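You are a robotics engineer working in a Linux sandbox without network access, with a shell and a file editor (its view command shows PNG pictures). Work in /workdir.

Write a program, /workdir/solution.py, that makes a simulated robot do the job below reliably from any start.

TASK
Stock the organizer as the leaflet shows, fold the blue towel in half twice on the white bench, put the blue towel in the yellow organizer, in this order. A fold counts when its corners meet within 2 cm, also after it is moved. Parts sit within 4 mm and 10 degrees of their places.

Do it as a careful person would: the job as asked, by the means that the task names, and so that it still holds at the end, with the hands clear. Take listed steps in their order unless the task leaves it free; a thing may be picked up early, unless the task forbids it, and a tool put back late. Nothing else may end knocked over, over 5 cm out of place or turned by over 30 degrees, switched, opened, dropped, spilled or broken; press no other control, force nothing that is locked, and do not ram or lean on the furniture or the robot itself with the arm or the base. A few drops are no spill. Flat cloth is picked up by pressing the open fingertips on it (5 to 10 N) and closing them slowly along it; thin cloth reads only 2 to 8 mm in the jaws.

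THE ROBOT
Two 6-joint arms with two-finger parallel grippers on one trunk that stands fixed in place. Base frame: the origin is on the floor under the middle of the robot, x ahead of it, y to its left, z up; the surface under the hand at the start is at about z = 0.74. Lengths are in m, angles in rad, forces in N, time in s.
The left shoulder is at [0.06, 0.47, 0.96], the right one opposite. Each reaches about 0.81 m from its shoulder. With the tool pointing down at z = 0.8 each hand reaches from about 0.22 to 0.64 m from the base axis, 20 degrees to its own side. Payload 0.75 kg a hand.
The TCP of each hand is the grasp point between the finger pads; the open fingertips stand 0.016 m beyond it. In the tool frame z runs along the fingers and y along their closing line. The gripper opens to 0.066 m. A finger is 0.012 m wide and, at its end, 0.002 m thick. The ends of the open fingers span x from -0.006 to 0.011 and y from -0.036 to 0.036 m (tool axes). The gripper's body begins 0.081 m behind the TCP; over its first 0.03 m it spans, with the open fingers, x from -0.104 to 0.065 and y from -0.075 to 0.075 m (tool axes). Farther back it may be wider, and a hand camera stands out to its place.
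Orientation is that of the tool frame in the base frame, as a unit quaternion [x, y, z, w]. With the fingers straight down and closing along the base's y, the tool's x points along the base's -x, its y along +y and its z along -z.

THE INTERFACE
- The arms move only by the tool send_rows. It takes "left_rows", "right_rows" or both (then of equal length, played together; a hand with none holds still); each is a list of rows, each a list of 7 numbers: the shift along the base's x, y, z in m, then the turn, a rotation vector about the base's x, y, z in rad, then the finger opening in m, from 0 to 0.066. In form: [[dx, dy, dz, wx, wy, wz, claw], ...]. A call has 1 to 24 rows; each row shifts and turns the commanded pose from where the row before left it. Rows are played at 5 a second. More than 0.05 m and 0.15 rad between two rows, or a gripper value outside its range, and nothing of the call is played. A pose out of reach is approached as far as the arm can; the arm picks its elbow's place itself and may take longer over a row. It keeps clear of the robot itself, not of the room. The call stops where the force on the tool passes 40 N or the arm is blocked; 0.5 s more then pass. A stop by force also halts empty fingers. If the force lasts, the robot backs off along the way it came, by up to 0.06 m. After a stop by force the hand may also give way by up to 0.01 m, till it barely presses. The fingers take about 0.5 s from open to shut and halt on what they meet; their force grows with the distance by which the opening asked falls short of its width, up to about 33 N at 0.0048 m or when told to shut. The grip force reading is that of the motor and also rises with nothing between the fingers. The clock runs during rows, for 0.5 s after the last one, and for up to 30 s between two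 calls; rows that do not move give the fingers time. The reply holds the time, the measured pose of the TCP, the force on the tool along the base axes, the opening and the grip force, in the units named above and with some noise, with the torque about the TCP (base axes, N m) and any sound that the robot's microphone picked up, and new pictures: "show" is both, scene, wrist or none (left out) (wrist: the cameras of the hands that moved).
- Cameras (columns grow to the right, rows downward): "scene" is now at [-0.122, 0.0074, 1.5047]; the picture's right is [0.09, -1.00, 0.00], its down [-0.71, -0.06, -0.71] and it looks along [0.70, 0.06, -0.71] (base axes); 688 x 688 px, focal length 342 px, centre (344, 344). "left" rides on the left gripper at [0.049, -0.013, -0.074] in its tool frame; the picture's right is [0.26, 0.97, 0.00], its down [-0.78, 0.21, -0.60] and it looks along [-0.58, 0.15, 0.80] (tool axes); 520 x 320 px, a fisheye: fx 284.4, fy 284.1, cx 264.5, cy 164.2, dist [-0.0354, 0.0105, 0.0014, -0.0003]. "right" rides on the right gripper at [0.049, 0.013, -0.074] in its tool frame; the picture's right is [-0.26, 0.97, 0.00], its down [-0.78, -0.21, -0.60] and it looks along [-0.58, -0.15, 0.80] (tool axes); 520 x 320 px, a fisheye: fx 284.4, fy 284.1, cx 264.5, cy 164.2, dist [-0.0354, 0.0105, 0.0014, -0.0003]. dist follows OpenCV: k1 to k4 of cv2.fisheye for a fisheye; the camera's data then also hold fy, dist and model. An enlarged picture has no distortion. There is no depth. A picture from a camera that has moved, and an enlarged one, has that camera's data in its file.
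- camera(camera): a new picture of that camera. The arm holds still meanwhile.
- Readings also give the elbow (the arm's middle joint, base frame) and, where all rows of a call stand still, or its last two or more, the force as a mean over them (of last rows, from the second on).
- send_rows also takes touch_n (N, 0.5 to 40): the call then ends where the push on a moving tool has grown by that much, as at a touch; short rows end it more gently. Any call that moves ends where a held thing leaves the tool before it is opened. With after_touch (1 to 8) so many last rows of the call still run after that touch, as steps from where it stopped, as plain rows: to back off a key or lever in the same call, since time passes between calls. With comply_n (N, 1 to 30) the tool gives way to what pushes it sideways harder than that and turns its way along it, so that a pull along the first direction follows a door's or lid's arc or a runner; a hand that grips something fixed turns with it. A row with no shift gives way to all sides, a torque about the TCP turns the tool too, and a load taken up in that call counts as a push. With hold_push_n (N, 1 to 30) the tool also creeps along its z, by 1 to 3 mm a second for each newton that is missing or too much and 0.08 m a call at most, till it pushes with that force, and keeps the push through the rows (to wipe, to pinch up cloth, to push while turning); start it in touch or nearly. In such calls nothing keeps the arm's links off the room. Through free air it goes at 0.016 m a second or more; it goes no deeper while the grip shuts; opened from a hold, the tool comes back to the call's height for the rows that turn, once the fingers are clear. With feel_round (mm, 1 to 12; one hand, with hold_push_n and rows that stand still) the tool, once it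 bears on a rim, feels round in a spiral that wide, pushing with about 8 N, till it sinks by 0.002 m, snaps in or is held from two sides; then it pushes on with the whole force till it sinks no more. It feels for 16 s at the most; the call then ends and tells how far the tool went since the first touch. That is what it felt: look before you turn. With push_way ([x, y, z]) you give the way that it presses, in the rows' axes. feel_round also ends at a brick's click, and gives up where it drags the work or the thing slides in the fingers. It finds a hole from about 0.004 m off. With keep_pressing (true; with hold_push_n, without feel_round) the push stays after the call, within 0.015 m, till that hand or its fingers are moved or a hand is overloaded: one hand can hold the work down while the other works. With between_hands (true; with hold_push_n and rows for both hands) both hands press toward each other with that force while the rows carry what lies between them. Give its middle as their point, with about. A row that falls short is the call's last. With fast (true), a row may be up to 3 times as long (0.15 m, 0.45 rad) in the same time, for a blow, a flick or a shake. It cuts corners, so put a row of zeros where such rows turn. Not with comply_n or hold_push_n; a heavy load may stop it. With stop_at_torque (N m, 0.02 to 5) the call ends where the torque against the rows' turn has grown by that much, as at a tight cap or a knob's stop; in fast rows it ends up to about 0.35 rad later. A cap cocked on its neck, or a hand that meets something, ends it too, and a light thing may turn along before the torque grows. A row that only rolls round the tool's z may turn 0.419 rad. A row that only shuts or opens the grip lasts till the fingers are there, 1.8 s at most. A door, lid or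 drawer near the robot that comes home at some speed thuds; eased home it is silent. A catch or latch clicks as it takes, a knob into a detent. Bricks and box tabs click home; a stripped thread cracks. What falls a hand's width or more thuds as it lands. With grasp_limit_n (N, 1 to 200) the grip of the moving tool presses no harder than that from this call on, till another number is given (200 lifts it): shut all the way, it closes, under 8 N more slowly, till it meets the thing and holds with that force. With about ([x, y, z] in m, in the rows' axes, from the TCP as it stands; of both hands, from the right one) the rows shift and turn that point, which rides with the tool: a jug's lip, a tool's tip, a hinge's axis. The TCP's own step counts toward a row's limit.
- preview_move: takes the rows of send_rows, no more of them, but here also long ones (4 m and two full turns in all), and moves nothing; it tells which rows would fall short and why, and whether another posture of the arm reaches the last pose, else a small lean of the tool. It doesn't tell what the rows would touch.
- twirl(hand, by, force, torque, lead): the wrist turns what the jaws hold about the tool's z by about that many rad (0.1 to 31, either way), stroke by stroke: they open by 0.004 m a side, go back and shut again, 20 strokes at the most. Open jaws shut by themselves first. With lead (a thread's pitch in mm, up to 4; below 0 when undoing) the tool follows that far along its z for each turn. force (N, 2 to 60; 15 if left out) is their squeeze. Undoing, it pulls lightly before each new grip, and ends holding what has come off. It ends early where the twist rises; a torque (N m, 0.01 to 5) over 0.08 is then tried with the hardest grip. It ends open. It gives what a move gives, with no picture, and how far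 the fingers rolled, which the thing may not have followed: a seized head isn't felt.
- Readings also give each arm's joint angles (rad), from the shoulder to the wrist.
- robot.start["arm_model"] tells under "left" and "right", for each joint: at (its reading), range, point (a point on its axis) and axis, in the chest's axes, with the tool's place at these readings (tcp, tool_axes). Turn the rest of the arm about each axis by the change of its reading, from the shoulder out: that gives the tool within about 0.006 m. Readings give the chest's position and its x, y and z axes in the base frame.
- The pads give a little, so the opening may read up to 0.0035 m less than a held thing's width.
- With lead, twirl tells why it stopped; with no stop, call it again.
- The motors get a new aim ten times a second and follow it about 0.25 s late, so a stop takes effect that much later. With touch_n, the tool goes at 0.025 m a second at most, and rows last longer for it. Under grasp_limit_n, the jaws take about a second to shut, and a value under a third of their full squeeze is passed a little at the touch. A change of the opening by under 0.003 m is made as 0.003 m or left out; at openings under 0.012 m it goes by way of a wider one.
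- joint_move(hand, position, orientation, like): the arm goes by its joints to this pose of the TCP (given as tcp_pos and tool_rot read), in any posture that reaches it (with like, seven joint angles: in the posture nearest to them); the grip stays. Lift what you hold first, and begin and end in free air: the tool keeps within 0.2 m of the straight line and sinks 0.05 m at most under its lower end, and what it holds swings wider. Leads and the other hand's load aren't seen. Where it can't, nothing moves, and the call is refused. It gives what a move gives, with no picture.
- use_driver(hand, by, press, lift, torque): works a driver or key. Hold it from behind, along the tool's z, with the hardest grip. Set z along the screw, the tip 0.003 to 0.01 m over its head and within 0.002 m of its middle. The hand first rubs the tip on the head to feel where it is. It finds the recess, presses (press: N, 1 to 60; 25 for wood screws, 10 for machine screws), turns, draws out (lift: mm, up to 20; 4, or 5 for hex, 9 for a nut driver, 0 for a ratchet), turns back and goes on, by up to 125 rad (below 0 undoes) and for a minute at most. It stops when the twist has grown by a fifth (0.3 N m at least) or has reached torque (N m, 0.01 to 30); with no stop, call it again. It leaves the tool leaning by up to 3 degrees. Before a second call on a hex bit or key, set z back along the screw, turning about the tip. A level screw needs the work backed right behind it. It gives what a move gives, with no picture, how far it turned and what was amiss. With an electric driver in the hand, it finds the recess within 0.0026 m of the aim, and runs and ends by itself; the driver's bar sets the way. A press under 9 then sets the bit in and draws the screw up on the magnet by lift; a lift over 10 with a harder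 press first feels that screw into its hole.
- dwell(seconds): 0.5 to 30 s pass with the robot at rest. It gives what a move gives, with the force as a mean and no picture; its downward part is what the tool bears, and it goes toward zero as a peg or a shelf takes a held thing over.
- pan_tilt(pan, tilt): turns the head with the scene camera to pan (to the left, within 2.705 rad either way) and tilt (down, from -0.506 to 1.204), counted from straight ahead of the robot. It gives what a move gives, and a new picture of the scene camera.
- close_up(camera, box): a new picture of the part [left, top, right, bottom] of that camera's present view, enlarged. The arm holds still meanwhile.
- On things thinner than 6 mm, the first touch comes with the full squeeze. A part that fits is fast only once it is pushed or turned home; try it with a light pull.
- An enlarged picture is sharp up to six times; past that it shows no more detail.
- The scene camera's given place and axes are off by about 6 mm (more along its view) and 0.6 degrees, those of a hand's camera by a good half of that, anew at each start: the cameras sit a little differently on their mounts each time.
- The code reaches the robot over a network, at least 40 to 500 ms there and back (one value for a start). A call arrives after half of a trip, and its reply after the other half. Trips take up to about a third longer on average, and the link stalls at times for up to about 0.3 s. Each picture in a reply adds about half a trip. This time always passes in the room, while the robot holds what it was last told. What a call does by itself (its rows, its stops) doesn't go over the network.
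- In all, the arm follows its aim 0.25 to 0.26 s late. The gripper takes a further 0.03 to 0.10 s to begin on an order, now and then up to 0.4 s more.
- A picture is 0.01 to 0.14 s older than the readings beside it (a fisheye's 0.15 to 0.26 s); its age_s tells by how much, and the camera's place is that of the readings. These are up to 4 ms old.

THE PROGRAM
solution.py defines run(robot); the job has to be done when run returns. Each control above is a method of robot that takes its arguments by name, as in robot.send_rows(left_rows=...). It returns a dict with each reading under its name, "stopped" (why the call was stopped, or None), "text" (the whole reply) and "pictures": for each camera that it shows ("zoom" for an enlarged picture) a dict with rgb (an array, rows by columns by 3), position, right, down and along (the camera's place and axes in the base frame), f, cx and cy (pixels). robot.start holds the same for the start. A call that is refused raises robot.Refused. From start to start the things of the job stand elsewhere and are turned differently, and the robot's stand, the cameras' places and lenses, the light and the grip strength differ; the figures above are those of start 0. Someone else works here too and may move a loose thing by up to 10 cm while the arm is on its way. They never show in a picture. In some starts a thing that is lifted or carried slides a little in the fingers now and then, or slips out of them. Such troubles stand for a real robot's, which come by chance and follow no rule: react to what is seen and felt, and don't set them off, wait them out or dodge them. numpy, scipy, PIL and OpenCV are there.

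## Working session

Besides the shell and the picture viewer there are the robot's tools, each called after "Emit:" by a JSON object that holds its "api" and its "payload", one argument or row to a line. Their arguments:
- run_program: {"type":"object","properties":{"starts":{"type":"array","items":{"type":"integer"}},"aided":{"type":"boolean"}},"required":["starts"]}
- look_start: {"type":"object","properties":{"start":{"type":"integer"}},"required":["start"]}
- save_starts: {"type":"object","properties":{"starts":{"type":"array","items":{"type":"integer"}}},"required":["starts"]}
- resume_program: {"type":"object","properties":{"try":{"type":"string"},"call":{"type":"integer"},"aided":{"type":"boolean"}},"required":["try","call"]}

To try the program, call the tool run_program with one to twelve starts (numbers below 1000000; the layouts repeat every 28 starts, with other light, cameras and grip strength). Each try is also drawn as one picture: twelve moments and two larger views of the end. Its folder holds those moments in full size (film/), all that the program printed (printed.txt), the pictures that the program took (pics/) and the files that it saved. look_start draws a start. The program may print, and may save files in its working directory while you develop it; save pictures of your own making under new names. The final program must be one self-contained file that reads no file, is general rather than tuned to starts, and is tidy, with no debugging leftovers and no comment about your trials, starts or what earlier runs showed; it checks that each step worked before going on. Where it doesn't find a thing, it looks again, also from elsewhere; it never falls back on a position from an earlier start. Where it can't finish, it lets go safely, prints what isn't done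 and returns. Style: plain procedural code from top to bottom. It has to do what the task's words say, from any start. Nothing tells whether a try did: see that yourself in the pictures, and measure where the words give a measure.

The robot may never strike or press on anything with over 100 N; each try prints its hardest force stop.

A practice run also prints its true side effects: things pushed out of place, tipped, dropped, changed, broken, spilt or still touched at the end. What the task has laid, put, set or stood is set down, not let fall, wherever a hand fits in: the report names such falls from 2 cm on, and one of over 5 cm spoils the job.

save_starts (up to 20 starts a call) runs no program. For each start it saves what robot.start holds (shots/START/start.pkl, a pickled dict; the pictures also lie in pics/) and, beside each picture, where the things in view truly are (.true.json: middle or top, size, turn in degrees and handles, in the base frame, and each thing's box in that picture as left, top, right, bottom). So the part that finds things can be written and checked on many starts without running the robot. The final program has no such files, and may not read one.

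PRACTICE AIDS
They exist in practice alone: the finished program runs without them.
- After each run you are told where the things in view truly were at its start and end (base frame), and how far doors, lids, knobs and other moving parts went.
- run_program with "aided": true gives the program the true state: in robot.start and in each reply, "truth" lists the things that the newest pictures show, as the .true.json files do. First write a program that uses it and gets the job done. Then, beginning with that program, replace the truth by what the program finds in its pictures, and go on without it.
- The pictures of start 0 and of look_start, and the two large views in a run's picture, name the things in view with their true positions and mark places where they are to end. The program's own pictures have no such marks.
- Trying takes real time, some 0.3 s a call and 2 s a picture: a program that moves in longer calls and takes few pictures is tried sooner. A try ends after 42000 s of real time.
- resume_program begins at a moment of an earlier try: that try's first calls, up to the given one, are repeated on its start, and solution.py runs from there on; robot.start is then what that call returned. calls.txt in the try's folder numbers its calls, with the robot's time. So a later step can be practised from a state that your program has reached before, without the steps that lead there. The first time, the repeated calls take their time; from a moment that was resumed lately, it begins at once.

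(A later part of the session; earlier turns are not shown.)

Emit:
{"api": "run_program", "payload": {
  "starts": [118,149,189,220,231,263,300,309,340,379,409,446],
  "aided": true
}}

```text
start 118: the program ran to its end; ended at 1950 s after 1208 calls; force stops 4, the hardest at 40 N; side effects: none; picture: runs/121_start118/film.png
truly, at the start (base frame, m): yellow organizer middle [0.545, 0.012, 0.755], turned 4.0 degrees; brass pipe nipple middle [0.48, -0.306, 0.759], turned -107.0 degrees; brass pipe nipple middle [0.571, -0.475, 0.765], turned 33.0 degrees; brass pipe nipple middle [0.42, -0.244, 0.772], turned 158.0 degrees; brass pipe nipple middle [0.664, -0.39, 0.778], turned -115.0 degrees; brass pipe nipple middle [0.544, -0.302, 0.784], turned -59.0 degrees; brass pipe nipple middle [0.573, -0.247, 0.791], turned -77.0 degrees; black pipe nipple middle [0.694, -0.209, 0.759], turned 169.0 degrees; black pipe nipple middle [0.39, -0.454, 0.765], turned 31.0 degrees; black pipe nipple middle [0.612, -0.393, 0.772], turned -93.0 degrees; black pipe nipple middle [0.658, -0.459, 0.778], turned -100.0 degrees; black pipe nipple middle [0.497, -0.37, 0.784], turned 50.0 degrees; black pipe nipple middle [0.487, -0.461, 0.791], turned -159.0 degrees; blue towel middle [0.6, 0.362, 0.758], its own corners [[0.577, 0.348, 0.741], [0.552, 0.281, 0.76], [0.653, 0.236, 0.741], [0.686, 0.464, 0.741]], 31% lying open; white bench top [0.695, 0.115, 0.74], turned -90.0 degrees; yellow organizer top [0.541, 0.067, 0.744], turned 4.0 degrees
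truly, at the end (base frame, m): yellow organizer middle [0.549, -0.013, 0.755], turned 3.0 degrees; brass pipe nipple middle [0.456, -0.152, 0.763], turned -73.0 degrees; brass pipe nipple middle [0.496, -0.15, 0.769], turned 45.0 degrees; brass pipe nipple middle [0.536, -0.148, 0.776], turned 143.0 degrees; brass pipe nipple middle [0.576, -0.146, 0.782], turned -112.0 degrees; brass pipe nipple middle [0.616, -0.145, 0.788], turned -166.0 degrees; brass pipe nipple middle [0.655, -0.143, 0.795], turned -102.0 degrees; black pipe nipple middle [0.451, -0.099, 0.763], turned 126.0 degrees; black pipe nipple middle [0.492, -0.096, 0.769], turned 36.0 degrees; black pipe nipple middle [0.533, -0.095, 0.776], turned -90.0 degrees; black pipe nipple middle [0.572, -0.093, 0.782], turned -79.0 degrees; black pipe nipple middle [0.614, -0.092, 0.788], turned -77.0 degrees; black pipe nipple middle [0.654, -0.09, 0.795], turned -16.0 degrees; blue towel middle [0.456, 0.299, 0.753], its own corners [[0.391, 0.27, 0.764], [0.469, 0.249, 0.741], [0.412, 0.229, 0.748], [0.535, 0.301, 0.741]], 25% lying open; white bench top [0.695, 0.115, 0.74], turned -90.0 degrees; yellow organizer top [0.546, 0.042, 0.744], turned 3.0 degrees
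Not done: the towel does not lie folded in the organizer.

start 149: the program ran to its end; ended at 1962 s after 1015 calls; force stops 7, the hardest at 40 N; side effects: none; picture: runs/121_start149/film.png
truly, at the start (base frame, m): yellow organizer middle [0.57, 0.001, 0.755], turned -18.0 degrees; brass pipe nipple middle [0.788, -0.383, 0.759], turned -65.0 degrees; brass pipe nipple middle [0.569, -0.362, 0.765], turned 12.0 degrees; brass pipe nipple middle [0.57, -0.409, 0.772], turned -169.0 degrees; brass pipe nipple middle [0.44, -0.252, 0.778], turned 138.0 degrees; brass pipe nipple middle [0.658, -0.392, 0.784], turned -126.0 degrees; brass pipe nipple middle [0.497, -0.302, 0.791], turned -124.0 degrees; black pipe nipple middle [0.505, -0.496, 0.759], turned -163.0 degrees; black pipe nipple middle [0.493, -0.236, 0.765], turned 21.0 degrees; black pipe nipple middle [0.426, -0.348, 0.772], turned -81.0 degrees; black pipe nipple middle [0.725, -0.25, 0.778], turned 43.0 degrees; black pipe nipple middle [0.658, -0.45, 0.784], turned 101.0 degrees; black pipe nipple middle [0.617, -0.306, 0.791], turned -48.0 degrees; blue towel middle [0.629, 0.343, 0.758], its own corners [[0.595, 0.339, 0.741], [0.569, 0.258, 0.757], [0.699, 0.232, 0.741], [0.683, 0.446, 0.741]], 30% lying open; white bench top [0.695, 0.115, 0.74], turned -90.0 degrees; yellow organizer top [0.588, 0.053, 0.744], turned -18.0 degrees
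truly, at the end (base frame, m): yellow organizer middle [0.592, -0.014, 0.755], turned -15.0 degrees; brass pipe nipple middle [0.462, -0.118, 0.763], turned 140.0 degrees; brass pipe nipple middle [0.5, -0.128, 0.769], turned -12.0 degrees; brass pipe nipple middle [0.538, -0.139, 0.776], turned -169.0 degrees; brass pipe nipple middle [0.577, -0.149, 0.782], turned 124.0 degrees; brass pipe nipple middle [0.615, -0.159, 0.788], turned -56.0 degrees; brass pipe nipple middle [0.652, -0.169, 0.795], turned -108.0 degrees; black pipe nipple middle [0.473, -0.066, 0.763], turned -114.0 degrees; black pipe nipple middle [0.512, -0.077, 0.769], turned -38.0 degrees; black pipe nipple middle [0.551, -0.087, 0.776], turned -68.0 degrees; black pipe nipple middle [0.59, -0.098, 0.782], turned 35.0 degrees; black pipe nipple middle [0.628, -0.108, 0.788], turned 140.0 degrees; black pipe nipple middle [0.669, -0.119, 0.795], turned 23.0 degrees; blue towel middle [0.573, 0.212, 0.749], its own corners [[0.37, 0.259, 0.746], [0.579, 0.356, 0.761], [0.698, 0.2, 0.742], [0.554, 0.168, 0.743]], 45% lying open; white bench top [0.695, 0.115, 0.74], turned -90.0 degrees; yellow organizer top [0.606, 0.039, 0.744], turned -15.0 degrees
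Not done: the 1.5 in brass nipple is not in its hole; the 2 in brass nipple is not in its hole; the 2.5 in brass nipple is not in its hole; the 3 in brass nipple is not in its hole; the 3.5 in brass nipple is not in its hole; the 4 in brass nipple is not in its hole; the towel does not lie folded in the organizer.

start 189: the program ran to its end; ended at 1942 s after 993 calls; force stops 3, the hardest at 45 N; side effects: none; picture: runs/121_start189/film.png
truly, at the start (base frame, m): yellow organizer middle [0.551, 0.069, 0.755], turned -87.0 degrees; brass pipe nipple middle [0.459, -0.17, 0.759], turned 138.0 degrees; brass pipe nipple middle [0.536, -0.349, 0.765], turned 120.0 degrees; brass pipe nipple middle [0.504, -0.218, 0.772], turned 123.0 degrees; brass pipe nipple middle [0.396, -0.277, 0.778], turned 5.0 degrees; brass pipe nipple middle [0.624, -0.3, 0.784], turned -90.0 degrees; brass pipe nipple middle [0.6, -0.208, 0.791], turned -80.0 degrees; black pipe nipple middle [0.713, -0.266, 0.759], turned 172.0 degrees; black pipe nipple middle [0.656, -0.213, 0.765], turned -73.0 degrees; black pipe nipple middle [0.634, -0.151, 0.772], turned 49.0 degrees; black pipe nipple middle [0.603, -0.357, 0.778], turned -128.0 degrees; black pipe nipple middle [0.496, -0.281, 0.784], turned -35.0 degrees; black pipe nipple middle [0.436, -0.335, 0.791], turned 64.0 degrees; blue towel middle [0.541, 0.403, 0.767], its own corners [[0.524, 0.402, 0.741], [0.476, 0.335, 0.762], [0.484, 0.338, 0.763], [0.58, 0.498, 0.741]], 19% lying open; white bench top [0.695, 0.215, 0.74], turned -90.0 degrees; yellow organizer top [0.606, 0.072, 0.744], turned -87.0 degrees
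truly, at the end (base frame, m): yellow organizer middle [0.571, -0.194, 0.755], turned -86.0 degrees; brass pipe nipple middle [0.43, -0.104, 0.763], turned -161.0 degrees; brass pipe nipple middle [0.433, -0.144, 0.769], turned 90.0 degrees; brass pipe nipple middle [0.436, -0.183, 0.776], turned -142.0 degrees; brass pipe nipple middle [0.438, -0.224, 0.782], turned 32.0 degrees; brass pipe nipple middle [0.442, -0.263, 0.788], turned -68.0 degrees; brass pipe nipple middle [0.445, -0.303, 0.795], turned -42.0 degrees; black pipe nipple middle [0.483, -0.099, 0.763], turned -168.0 degrees; black pipe nipple middle [0.486, -0.14, 0.769], turned -105.0 degrees; black pipe nipple middle [0.49, -0.18, 0.776], turned 41.0 degrees; black pipe nipple middle [0.491, -0.22, 0.782], turned -40.0 degrees; black pipe nipple middle [0.495, -0.26, 0.788], turned -2.0 degrees; black pipe nipple middle [0.498, -0.3, 0.795], turned 133.0 degrees; blue towel middle [0.49, 0.06, 0.744], its own corners [[0.636, 0.109, 0.748], [0.381, 0.165, 0.752], [0.372, 0.164, 0.741], [0.635, 0.119, 0.743]], 48% lying open; white bench top [0.695, 0.215, 0.74], turned -90.0 degrees; yellow organizer top [0.625, -0.191, 0.744], turned -86.0 degrees
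Not done: the towel does not lie folded in the organizer; the organizer is not back in its place.

start 220: the program did not end by itself; ended at 77 s after 38 calls; force stops 0; side effects: none; picture: runs/121_start220/film.png
truly, at the start (base frame, m): yellow organizer middle [0.429, -0.008, 0.755], turned -86.0 degrees; brass pipe nipple middle [0.32, -0.368, 0.759], turned -78.0 degrees; brass pipe nipple middle [0.329, -0.413, 0.765], turned 70.0 degrees; brass pipe nipple middle [0.267, -0.326, 0.772], turned -122.0 degrees; brass pipe nipple middle [0.41, -0.272, 0.778], turned -138.0 degrees; brass pipe nipple middle [0.51, -0.363, 0.784], turned -56.0 degrees; brass pipe nipple middle [0.334, -0.273, 0.791], turned -104.0 degrees; black pipe nipple middle [0.355, -0.465, 0.759], turned -126.0 degrees; black pipe nipple middle [0.385, -0.405, 0.765], turned 13.0 degrees; black pipe nipple middle [0.411, -0.21, 0.772], turned 101.0 degrees; black pipe nipple middle [0.572, -0.377, 0.778], turned -107.0 degrees; black pipe nipple middle [0.294, -0.224, 0.784], turned -126.0 degrees; black pipe nipple middle [0.586, -0.214, 0.791], turned -108.0 degrees; blue towel middle [0.409, 0.237, 0.755], its own corners [[0.368, 0.234, 0.741], [0.315, 0.178, 0.764], [0.418, 0.12, 0.742], [0.54, 0.298, 0.741]], 35% lying open; white bench top [0.545, 0.065, 0.74], turned -90.0 degrees; yellow organizer top [0.484, -0.004, 0.744], turned -86.0 degrees
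truly, at the end (base frame, m): yellow organizer middle [0.429, -0.008, 0.755], turned -86.0 degrees; brass pipe nipple middle [0.32, -0.368, 0.759], turned -78.0 degrees; brass pipe nipple middle [0.329, -0.413, 0.765], turned 70.0 degrees; brass pipe nipple middle [0.267, -0.326, 0.772], turned -122.0 degrees; brass pipe nipple middle [0.41, -0.272, 0.778], turned -138.0 degrees; brass pipe nipple middle [0.51, -0.363, 0.784], turned -56.0 degrees; brass pipe nipple middle [0.334, -0.273, 0.791], turned -104.0 degrees; black pipe nipple middle [0.355, -0.465, 0.759], turned -126.0 degrees; black pipe nipple middle [0.385, -0.405, 0.765], turned 13.0 degrees; black pipe nipple middle [0.411, -0.21, 0.772], turned 101.0 degrees; black pipe nipple middle [0.572, -0.377, 0.778], turned -107.0 degrees; black pipe nipple middle [0.294, -0.224, 0.784], turned -126.0 degrees; black pipe nipple middle [0.586, -0.214, 0.791], turned -108.0 degrees; blue towel middle [0.409, 0.237, 0.755], its own corners [[0.368, 0.234, 0.741], [0.315, 0.178, 0.764], [0.418, 0.12, 0.742], [0.54, 0.298, 0.741]], 35% lying open; white bench top [0.545, 0.065, 0.74], turned -90.0 degrees; yellow organizer top [0.484, -0.004, 0.744], turned -86.0 degrees

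start 231: the program ran to its end; ended at 1121 s after 599 calls; force stops 1, the hardest at 40 N; side effects: none; picture: runs/121_start231/film.png
truly, at the start (base frame, m): yellow organizer middle [0.514, 0.013, 0.755], turned -59.0 degrees; brass pipe nipple middle [0.39, -0.431, 0.759], turned -79.0 degrees; brass pipe nipple middle [0.627, -0.418, 0.765], turned -92.0 degrees; brass pipe nipple middle [0.658, -0.353, 0.772], turned 11.0 degrees; brass pipe nipple middle [0.317, -0.402, 0.778], turned -113.0 degrees; brass pipe nipple middle [0.546, -0.348, 0.784], turned -71.0 degrees; brass pipe nipple middle [0.603, -0.295, 0.791], turned -93.0 degrees; black pipe nipple middle [0.33, -0.281, 0.759], turned -46.0 degrees; black pipe nipple middle [0.455, -0.307, 0.765], turned 80.0 degrees; black pipe nipple middle [0.506, -0.253, 0.772], turned -53.0 degrees; black pipe nipple middle [0.413, -0.247, 0.778], turned 46.0 degrees; black pipe nipple middle [0.685, -0.255, 0.784], turned 71.0 degrees; black pipe nipple middle [0.376, -0.366, 0.791], turned -1.0 degrees; blue towel middle [0.542, 0.415, 0.759], its own corners [[0.508, 0.411, 0.741], [0.472, 0.345, 0.779], [0.486, 0.354, 0.769], [0.66, 0.499, 0.741]], 28% lying open; white bench top [0.645, 0.165, 0.74], turned -90.0 degrees; yellow organizer top [0.561, 0.041, 0.744], turned -59.0 degrees
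truly, at the end (base frame, m): yellow organizer middle [0.543, 0.008, 0.755], turned -73.0 degrees; brass pipe nipple middle [0.386, 0.062, 0.763], turned -98.0 degrees; brass pipe nipple middle [0.398, 0.024, 0.769], turned 17.0 degrees; brass pipe nipple middle [0.41, -0.014, 0.776], turned 92.0 degrees; brass pipe nipple middle [0.422, -0.052, 0.782], turned -26.0 degrees; brass pipe nipple middle [0.436, -0.09, 0.788], turned 12.0 degrees; brass pipe nipple middle [0.448, -0.128, 0.795], turned -6.0 degrees; black pipe nipple middle [0.439, 0.079, 0.763], turned 131.0 degrees; black pipe nipple middle [0.451, 0.041, 0.769], turned 97.0 degrees; black pipe nipple middle [0.461, 0.002, 0.776], turned 17.0 degrees; black pipe nipple middle [0.472, -0.036, 0.782], turned 111.0 degrees; black pipe nipple middle [0.484, -0.073, 0.788], turned 6.0 degrees; black pipe nipple middle [0.496, -0.113, 0.795], turned 68.0 degrees; blue towel middle [0.594, 0.016, 0.748], its own corners [[0.651, 0.107, 0.755], [0.653, 0.099, 0.745], [0.652, 0.105, 0.746], [0.649, 0.101, 0.748]], 26% lying open; white bench top [0.645, 0.165, 0.74], turned -90.0 degrees; yellow organizer top [0.596, 0.025, 0.744], turned -73.0 degrees
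Not done: the organizer is not back in its place.

start 263: the program ran to its end; ended at 1959 s after 956 calls; force stops 9, the hardest at 40 N; side effects: none; picture: runs/121_start263/film.png
truly, at the start (base frame, m): yellow organizer middle [0.529, -0.024, 0.755], turned -97.0 degrees; brass pipe nipple middle [0.59, -0.448, 0.759], turned 131.0 degrees; brass pipe nipple middle [0.344, -0.416, 0.765], turned -9.0 degrees; brass pipe nipple middle [0.327, -0.223, 0.772], turned -149.0 degrees; brass pipe nipple middle [0.49, -0.37, 0.778], turned 60.0 degrees; brass pipe nipple middle [0.499, -0.225, 0.784], turned -122.0 degrees; brass pipe nipple middle [0.434, -0.226, 0.791], turned -60.0 degrees; black pipe nipple middle [0.369, -0.309, 0.759], turned 32.0 degrees; black pipe nipple middle [0.61, -0.264, 0.765], turned -135.0 degrees; black pipe nipple middle [0.598, -0.327, 0.772], turned -179.0 degrees; black pipe nipple middle [0.531, -0.28, 0.778], turned -40.0 degrees; black pipe nipple middle [0.708, -0.269, 0.784], turned 95.0 degrees; black pipe nipple middle [0.419, -0.365, 0.791], turned 169.0 degrees; blue towel middle [0.582, 0.362, 0.758], its own corners [[0.538, 0.357, 0.741], [0.504, 0.295, 0.76], [0.518, 0.305, 0.762], [0.681, 0.437, 0.741]], 28% lying open; white bench top [0.645, 0.165, 0.74], turned -90.0 degrees; yellow organizer top [0.584, -0.031, 0.744], turned -97.0 degrees
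truly, at the end (base frame, m): yellow organizer middle [0.54, -0.037, 0.755], turned -99.0 degrees; brass pipe nipple middle [0.422, 0.081, 0.763], turned -172.0 degrees; brass pipe nipple middle [0.416, 0.041, 0.769], turned -127.0 degrees; brass pipe nipple middle [0.41, 0.002, 0.776], turned -140.0 degrees; brass pipe nipple middle [0.405, -0.038, 0.782], turned 99.0 degrees; brass pipe nipple middle [0.401, -0.078, 0.788], turned -91.0 degrees; brass pipe nipple middle [0.395, -0.117, 0.795], turned -5.0 degrees; black pipe nipple middle [0.476, 0.074, 0.763], turned 91.0 degrees; black pipe nipple middle [0.469, 0.033, 0.769], turned -10.0 degrees; black pipe nipple middle [0.463, -0.006, 0.776], turned -123.0 degrees; black pipe nipple middle [0.458, -0.046, 0.782], turned 21.0 degrees; black pipe nipple middle [0.453, -0.086, 0.788], turned 155.0 degrees; black pipe nipple middle [0.447, -0.125, 0.795], turned -159.0 degrees; blue towel middle [0.507, 0.176, 0.753], its own corners [[0.631, 0.098, 0.763], [0.385, 0.146, 0.752], [0.593, 0.344, 0.758], [0.443, 0.221, 0.741]], 36% lying open; white bench top [0.645, 0.165, 0.74], turned -90.0 degrees; yellow organizer top [0.595, -0.046, 0.744], turned -99.0 degrees
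Not done: the towel does not lie folded in the organizer.

start 300: the program ran to its end; ended at 1946 s after 976 calls; force stops 4, the hardest at 40 N; side effects: none; picture: runs/121_start300/film.png
truly, at the start (base frame, m): yellow organizer middle [0.528, -0.062, 0.755], turned -108.0 degrees; brass pipe nipple middle [0.699, -0.284, 0.759], turned -23.0 degrees; brass pipe nipple middle [0.622, -0.522, 0.765], turned -169.0 degrees; brass pipe nipple middle [0.366, -0.451, 0.772], turned -152.0 degrees; brass pipe nipple middle [0.64, -0.463, 0.778], turned -77.0 degrees; brass pipe nipple middle [0.44, -0.47, 0.784], turned -124.0 degrees; brass pipe nipple middle [0.4, -0.306, 0.791], turned -71.0 degrees; black pipe nipple middle [0.578, -0.41, 0.759], turned -61.0 degrees; black pipe nipple middle [0.616, -0.296, 0.765], turned 142.0 degrees; black pipe nipple middle [0.423, -0.402, 0.772], turned 28.0 degrees; black pipe nipple middle [0.478, -0.412, 0.778], turned 140.0 degrees; black pipe nipple middle [0.705, -0.344, 0.784], turned -27.0 degrees; black pipe nipple middle [0.474, -0.338, 0.791], turned -88.0 degrees; blue towel middle [0.533, 0.317, 0.758], its own corners [[0.507, 0.297, 0.741], [0.494, 0.219, 0.761], [0.514, 0.233, 0.759], [0.599, 0.449, 0.741]], 29% lying open; white bench top [0.645, 0.065, 0.74], turned -90.0 degrees; yellow organizer top [0.58, -0.079, 0.744], turned -108.0 degrees
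truly, at the end (base frame, m): yellow organizer middle [0.539, -0.066, 0.755], turned -108.0 degrees; brass pipe nipple middle [0.442, 0.069, 0.763], turned 36.0 degrees; brass pipe nipple middle [0.429, 0.031, 0.769], turned -129.0 degrees; brass pipe nipple middle [0.417, -0.006, 0.776], turned -101.0 degrees; brass pipe nipple middle [0.406, -0.045, 0.782], turned -18.0 degrees; brass pipe nipple middle [0.394, -0.083, 0.788], turned -59.0 degrees; brass pipe nipple middle [0.382, -0.12, 0.795], turned -54.0 degrees; black pipe nipple middle [0.493, 0.054, 0.763], turned -58.0 degrees; black pipe nipple middle [0.48, 0.015, 0.769], turned -178.0 degrees; black pipe nipple middle [0.467, -0.023, 0.776], turned 71.0 degrees; black pipe nipple middle [0.456, -0.062, 0.782], turned 166.0 degrees; black pipe nipple middle [0.445, -0.1, 0.788], turned 43.0 degrees; black pipe nipple middle [0.432, -0.138, 0.795], turned -41.0 degrees; blue towel middle [0.421, 0.172, 0.747], its own corners [[0.324, 0.28, 0.741], [0.412, 0.086, 0.749], [0.403, 0.062, 0.741], [0.325, 0.279, 0.753]], 35% lying open; white bench top [0.645, 0.065, 0.74], turned -90.0 degrees; yellow organizer top [0.591, -0.083, 0.744], turned -108.0 degrees
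Not done: the towel does not lie folded in the organizer.

start 309: the program ran to its end; ended at 1789 s after 867 calls; force stops 4, the hardest at 45 N; side effects: none; picture: runs/121_start309/film.png
truly, at the start (base frame, m): yellow organizer middle [0.446, -0.05, 0.755], turned -85.0 degrees; brass pipe nipple middle [0.336, -0.472, 0.759], turned 51.0 degrees; brass pipe nipple middle [0.516, -0.472, 0.765], turned -138.0 degrees; brass pipe nipple middle [0.331, -0.346, 0.772], turned -148.0 degrees; brass pipe nipple middle [0.554, -0.382, 0.778], turned -109.0 degrees; brass pipe nipple middle [0.467, -0.331, 0.784], turned -79.0 degrees; brass pipe nipple middle [0.523, -0.337, 0.791], turned -104.0 degrees; black pipe nipple middle [0.323, -0.417, 0.759], turned 140.0 degrees; black pipe nipple middle [0.461, -0.405, 0.765], turned -107.0 degrees; black pipe nipple middle [0.614, -0.409, 0.772], turned -130.0 degrees; black pipe nipple middle [0.602, -0.286, 0.778], turned -171.0 degrees; black pipe nipple middle [0.404, -0.255, 0.784], turned 164.0 degrees; black pipe nipple middle [0.399, -0.379, 0.791], turned -154.0 degrees; blue towel middle [0.504, 0.28, 0.757], its own corners [[0.467, 0.289, 0.741], [0.41, 0.219, 0.771], [0.48, 0.223, 0.769], [0.613, 0.371, 0.741]], 29% lying open; white bench top [0.595, 0.115, 0.74], turned -90.0 degrees; yellow organizer top [0.501, -0.045, 0.744], turned -85.0 degrees
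truly, at the end (base frame, m): yellow organizer middle [0.456, -0.074, 0.755], turned -85.0 degrees; brass pipe nipple middle [0.314, 0.014, 0.763], turned 156.0 degrees; brass pipe nipple middle [0.318, -0.026, 0.769], turned -41.0 degrees; brass pipe nipple middle [0.321, -0.066, 0.776], turned -78.0 degrees; brass pipe nipple middle [0.325, -0.106, 0.782], turned 5.0 degrees; brass pipe nipple middle [0.33, -0.145, 0.788], turned -9.0 degrees; brass pipe nipple middle [0.333, -0.185, 0.795], turned -35.0 degrees; black pipe nipple middle [0.367, 0.019, 0.763], turned -39.0 degrees; black pipe nipple middle [0.37, -0.022, 0.769], turned -43.0 degrees; black pipe nipple middle [0.374, -0.062, 0.776], turned -21.0 degrees; black pipe nipple middle [0.379, -0.101, 0.782], turned -137.0 degrees; black pipe nipple middle [0.381, -0.14, 0.788], turned -166.0 degrees; black pipe nipple middle [0.386, -0.181, 0.795], turned -85.0 degrees; blue towel middle [0.517, -0.084, 0.748], its own corners [[0.589, -0.006, 0.746], [0.586, -0.011, 0.748], [0.589, -0.006, 0.76], [0.587, -0.01, 0.745]], 26% lying open; white bench top [0.595, 0.115, 0.74], turned -90.0 degrees; yellow organizer top [0.511, -0.069, 0.744], turned -85.0 degrees
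Done.

start 340: the program ran to its end; ended at 1946 s after 885 calls; force stops 1, the hardest at 40 N; side effects: none; picture: runs/121_start340/film.png
truly, at the start (base frame, m): yellow organizer middle [0.461, -0.116, 0.755], turned -77.0 degrees; brass pipe nipple middle [0.355, -0.426, 0.759], turned -150.0 degrees; brass pipe nipple middle [0.473, -0.485, 0.765], turned -69.0 degrees; brass pipe nipple middle [0.483, -0.543, 0.772], turned 27.0 degrees; brass pipe nipple middle [0.467, -0.326, 0.778], turned -135.0 degrees; brass pipe nipple middle [0.417, -0.4, 0.784], turned -84.0 degrees; brass pipe nipple middle [0.46, -0.404, 0.791], turned -114.0 degrees; black pipe nipple middle [0.606, -0.369, 0.759], turned -52.0 degrees; black pipe nipple middle [0.307, -0.377, 0.765], turned 61.0 degrees; black pipe nipple middle [0.297, -0.431, 0.772], turned -125.0 degrees; black pipe nipple middle [0.533, -0.572, 0.778], turned -158.0 degrees; black pipe nipple middle [0.301, -0.547, 0.784], turned -127.0 degrees; black pipe nipple middle [0.285, -0.485, 0.791], turned -60.0 degrees; blue towel middle [0.546, 0.248, 0.757], its own corners [[0.511, 0.255, 0.741], [0.455, 0.204, 0.759], [0.48, 0.204, 0.758], [0.665, 0.303, 0.741]], 30% lying open; white bench top [0.595, 0.015, 0.74], turned -90.0 degrees; yellow organizer top [0.515, -0.103, 0.744], turned -77.0 degrees
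truly, at the end (base frame, m): yellow organizer middle [0.464, -0.12, 0.755], turned -79.0 degrees; brass pipe nipple middle [0.313, -0.049, 0.763], turned -94.0 degrees; brass pipe nipple middle [0.321, -0.088, 0.769], turned 79.0 degrees; brass pipe nipple middle [0.329, -0.127, 0.776], turned 130.0 degrees; brass pipe nipple middle [0.337, -0.167, 0.782], turned -67.0 degrees; brass pipe nipple middle [0.346, -0.205, 0.788], turned 12.0 degrees; brass pipe nipple middle [0.355, -0.245, 0.795], turned -40.0 degrees; black pipe nipple middle [0.367, -0.038, 0.763], turned -43.0 degrees; black pipe nipple middle [0.373, -0.078, 0.769], turned 70.0 degrees; black pipe nipple middle [0.381, -0.117, 0.776], turned -121.0 degrees; black pipe nipple middle [0.389, -0.156, 0.782], turned -76.0 degrees; black pipe nipple middle [0.398, -0.195, 0.788], turned -7.0 degrees; black pipe nipple middle [0.405, -0.234, 0.795], turned 18.0 degrees; blue towel middle [0.389, 0.099, 0.743], its own corners [[0.518, 0.191, 0.749], [0.259, 0.173, 0.742], [0.249, 0.171, 0.741], [0.516, 0.188, 0.746]], 49% lying open; white bench top [0.595, 0.015, 0.74], turned -90.0 degrees; yellow organizer top [0.518, -0.109, 0.744], turned -79.0 degrees
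Not done: the towel does not lie folded in the organizer.

start 379: the program ran to its end; ended at 1949 s after 857 calls; force stops 3, the hardest at 40 N; side effects: none; picture: runs/121_start379/film.png
truly, at the start (base frame, m): yellow organizer middle [0.47, -0.014, 0.755], turned -75.0 degrees; brass pipe nipple middle [0.551, -0.303, 0.759], turned 6.0 degrees; brass pipe nipple middle [0.296, -0.345, 0.765], turned -129.0 degrees; brass pipe nipple middle [0.457, -0.378, 0.772], turned 15.0 degrees; brass pipe nipple middle [0.376, -0.32, 0.778], turned -40.0 degrees; brass pipe nipple middle [0.66, -0.29, 0.784], turned -51.0 degrees; brass pipe nipple middle [0.487, -0.333, 0.791], turned -114.0 degrees; black pipe nipple middle [0.443, -0.446, 0.759], turned 166.0 degrees; black pipe nipple middle [0.578, -0.24, 0.765], turned -18.0 degrees; black pipe nipple middle [0.651, -0.384, 0.772], turned -66.0 degrees; black pipe nipple middle [0.5, -0.488, 0.778], turned 127.0 degrees; black pipe nipple middle [0.388, -0.419, 0.784], turned -115.0 degrees; black pipe nipple middle [0.446, -0.235, 0.791], turned -35.0 degrees; blue towel middle [0.494, 0.263, 0.758], its own corners [[0.47, 0.256, 0.741], [0.446, 0.191, 0.76], [0.535, 0.14, 0.741], [0.565, 0.403, 0.741]], 34% lying open; white bench top [0.595, 0.115, 0.74], turned -90.0 degrees; yellow organizer top [0.523, 0.0, 0.744], turned -75.0 degrees
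truly, at the end (base frame, m): yellow organizer middle [0.482, -0.031, 0.755], turned -79.0 degrees; brass pipe nipple middle [0.331, 0.04, 0.763], turned -32.0 degrees; brass pipe nipple middle [0.339, 0.001, 0.769], turned -63.0 degrees; brass pipe nipple middle [0.346, -0.038, 0.776], turned 62.0 degrees; brass pipe nipple middle [0.354, -0.077, 0.782], turned 24.0 degrees; brass pipe nipple middle [0.364, -0.116, 0.788], turned 36.0 degrees; brass pipe nipple middle [0.371, -0.156, 0.795], turned -32.0 degrees; black pipe nipple middle [0.384, 0.05, 0.763], turned -102.0 degrees; black pipe nipple middle [0.391, 0.011, 0.769], turned 59.0 degrees; black pipe nipple middle [0.399, -0.028, 0.776], turned 0.0 degrees; black pipe nipple middle [0.407, -0.067, 0.782], turned -150.0 degrees; black pipe nipple middle [0.416, -0.106, 0.788], turned -51.0 degrees; black pipe nipple middle [0.422, -0.146, 0.795], turned 10.0 degrees; blue towel middle [0.379, 0.194, 0.748], its own corners [[0.392, 0.276, 0.741], [0.297, 0.294, 0.762], [0.294, 0.069, 0.741], [0.328, 0.071, 0.741]], 40% lying open; white bench top [0.595, 0.115, 0.74], turned -90.0 degrees; yellow organizer top [0.536, -0.021, 0.744], turned -79.0 degrees
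Not done: the towel does not lie folded in the organizer.

start 409: the program ran to its end; ended at 1119 s after 544 calls; force stops 3, the hardest at 51 N; side effects: none; picture: runs/121_start409/film.png
truly, at the start (base frame, m): yellow organizer middle [0.489, -0.046, 0.755], turned -97.0 degrees; brass pipe nipple middle [0.51, -0.404, 0.759], turned -135.0 degrees; brass pipe nipple middle [0.565, -0.492, 0.765], turned 108.0 degrees; brass pipe nipple middle [0.444, -0.395, 0.772], turned -51.0 degrees; brass pipe nipple middle [0.304, -0.488, 0.778], turned 115.0 degrees; brass pipe nipple middle [0.566, -0.361, 0.784], turned -76.0 degrees; brass pipe nipple middle [0.592, -0.294, 0.791], turned -125.0 degrees; black pipe nipple middle [0.387, -0.428, 0.759], turned -65.0 degrees; black pipe nipple middle [0.319, -0.353, 0.765], turned 139.0 degrees; black pipe nipple middle [0.586, -0.235, 0.772], turned 97.0 degrees; black pipe nipple middle [0.363, -0.292, 0.778], turned 164.0 degrees; black pipe nipple middle [0.604, -0.439, 0.784], turned 99.0 degrees; black pipe nipple middle [0.623, -0.374, 0.791], turned -162.0 degrees; blue towel middle [0.519, 0.361, 0.757], its own corners [[0.493, 0.335, 0.741], [0.506, 0.254, 0.756], [0.572, 0.262, 0.759], [0.547, 0.476, 0.741]], 31% lying open; white bench top [0.595, 0.115, 0.74], turned -90.0 degrees; yellow organizer top [0.543, -0.053, 0.744], turned -97.0 degrees
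truly, at the end (base frame, m): yellow organizer middle [0.499, -0.049, 0.755], turned -98.0 degrees; brass pipe nipple middle [0.379, 0.067, 0.763], turned -81.0 degrees; brass pipe nipple middle [0.374, 0.028, 0.769], turned 157.0 degrees; brass pipe nipple middle [0.368, -0.012, 0.776], turned 14.0 degrees; brass pipe nipple middle [0.364, -0.052, 0.782], turned -171.0 degrees; brass pipe nipple middle [0.36, -0.091, 0.788], turned 0.0 degrees; brass pipe nipple middle [0.354, -0.131, 0.795], turned -90.0 degrees; black pipe nipple middle [0.432, 0.06, 0.763], turned -34.0 degrees; black pipe nipple middle [0.427, 0.021, 0.769], turned 165.0 degrees; black pipe nipple middle [0.421, -0.019, 0.776], turned 123.0 degrees; black pipe nipple middle [0.418, -0.059, 0.782], turned -140.0 degrees; black pipe nipple middle [0.412, -0.099, 0.788], turned 175.0 degrees; black pipe nipple middle [0.407, -0.138, 0.795], turned -94.0 degrees; blue towel middle [0.552, -0.072, 0.748], its own corners [[0.637, -0.012, 0.746], [0.639, -0.009, 0.748], [0.639, -0.012, 0.75], [0.634, -0.015, 0.745]], 26% lying open; white bench top [0.595, 0.115, 0.74], turned -90.0 degrees; yellow organizer top [0.553, -0.057, 0.744], turned -98.0 degrees
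Done.

start 446: the program ran to its end; ended at 1944 s after 1113 calls; force stops 3, the hardest at 40 N; side effects: none; picture: runs/121_start446/film.png
truly, at the start (base frame, m): yellow organizer middle [0.471, -0.039, 0.755], turned -73.0 degrees; brass pipe nipple middle [0.607, -0.417, 0.759], turned 53.0 degrees; brass pipe nipple middle [0.547, -0.349, 0.765], turned 119.0 degrees; brass pipe nipple middle [0.544, -0.27, 0.772], turned 22.0 degrees; brass pipe nipple middle [0.391, -0.406, 0.778], turned -158.0 degrees; brass pipe nipple middle [0.553, -0.421, 0.784], turned -71.0 degrees; brass pipe nipple middle [0.501, -0.288, 0.791], turned -102.0 degrees; black pipe nipple middle [0.361, -0.276, 0.759], turned 28.0 degrees; black pipe nipple middle [0.312, -0.326, 0.765], turned 8.0 degrees; black pipe nipple middle [0.38, -0.465, 0.772], turned -180.0 degrees; black pipe nipple middle [0.467, -0.408, 0.778], turned 52.0 degrees; black pipe nipple middle [0.368, -0.345, 0.784], turned -178.0 degrees; black pipe nipple middle [0.634, -0.367, 0.791], turned 70.0 degrees; blue towel middle [0.507, 0.278, 0.757], its own corners [[0.472, 0.277, 0.741], [0.467, 0.192, 0.77], [0.558, 0.194, 0.741], [0.605, 0.395, 0.741]], 32% lying open; white bench top [0.595, 0.115, 0.74], turned -90.0 degrees; yellow organizer top [0.523, -0.022, 0.744], turned -73.0 degrees
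truly, at the end (base frame, m): yellow organizer middle [0.47, -0.052, 0.755], turned -74.0 degrees; brass pipe nipple middle [0.314, 0.007, 0.763], turned 99.0 degrees; brass pipe nipple middle [0.325, -0.032, 0.769], turned -167.0 degrees; brass pipe nipple middle [0.336, -0.07, 0.776], turned 106.0 degrees; brass pipe nipple middle [0.347, -0.109, 0.782], turned -43.0 degrees; brass pipe nipple middle [0.36, -0.146, 0.788], turned 0.0 degrees; brass pipe nipple middle [0.371, -0.185, 0.795], turned -30.0 degrees; black pipe nipple middle [0.366, 0.021, 0.763], turned 12.0 degrees; black pipe nipple middle [0.378, -0.017, 0.769], turned 110.0 degrees; black pipe nipple middle [0.388, -0.056, 0.776], turned -100.0 degrees; black pipe nipple middle [0.399, -0.094, 0.782], turned 146.0 degrees; black pipe nipple middle [0.41, -0.133, 0.788], turned -118.0 degrees; black pipe nipple middle [0.421, -0.171, 0.795], turned 162.0 degrees; blue towel middle [0.448, 0.178, 0.746], its own corners [[0.594, 0.333, 0.749], [0.307, 0.314, 0.751], [0.306, 0.049, 0.741], [0.567, 0.11, 0.743]], 75% lying open; white bench top [0.595, 0.115, 0.74], turned -90.0 degrees; yellow organizer top [0.523, -0.037, 0.744], turned -74.0 degrees
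Not done: the towel does not lie folded in the organizer.
```

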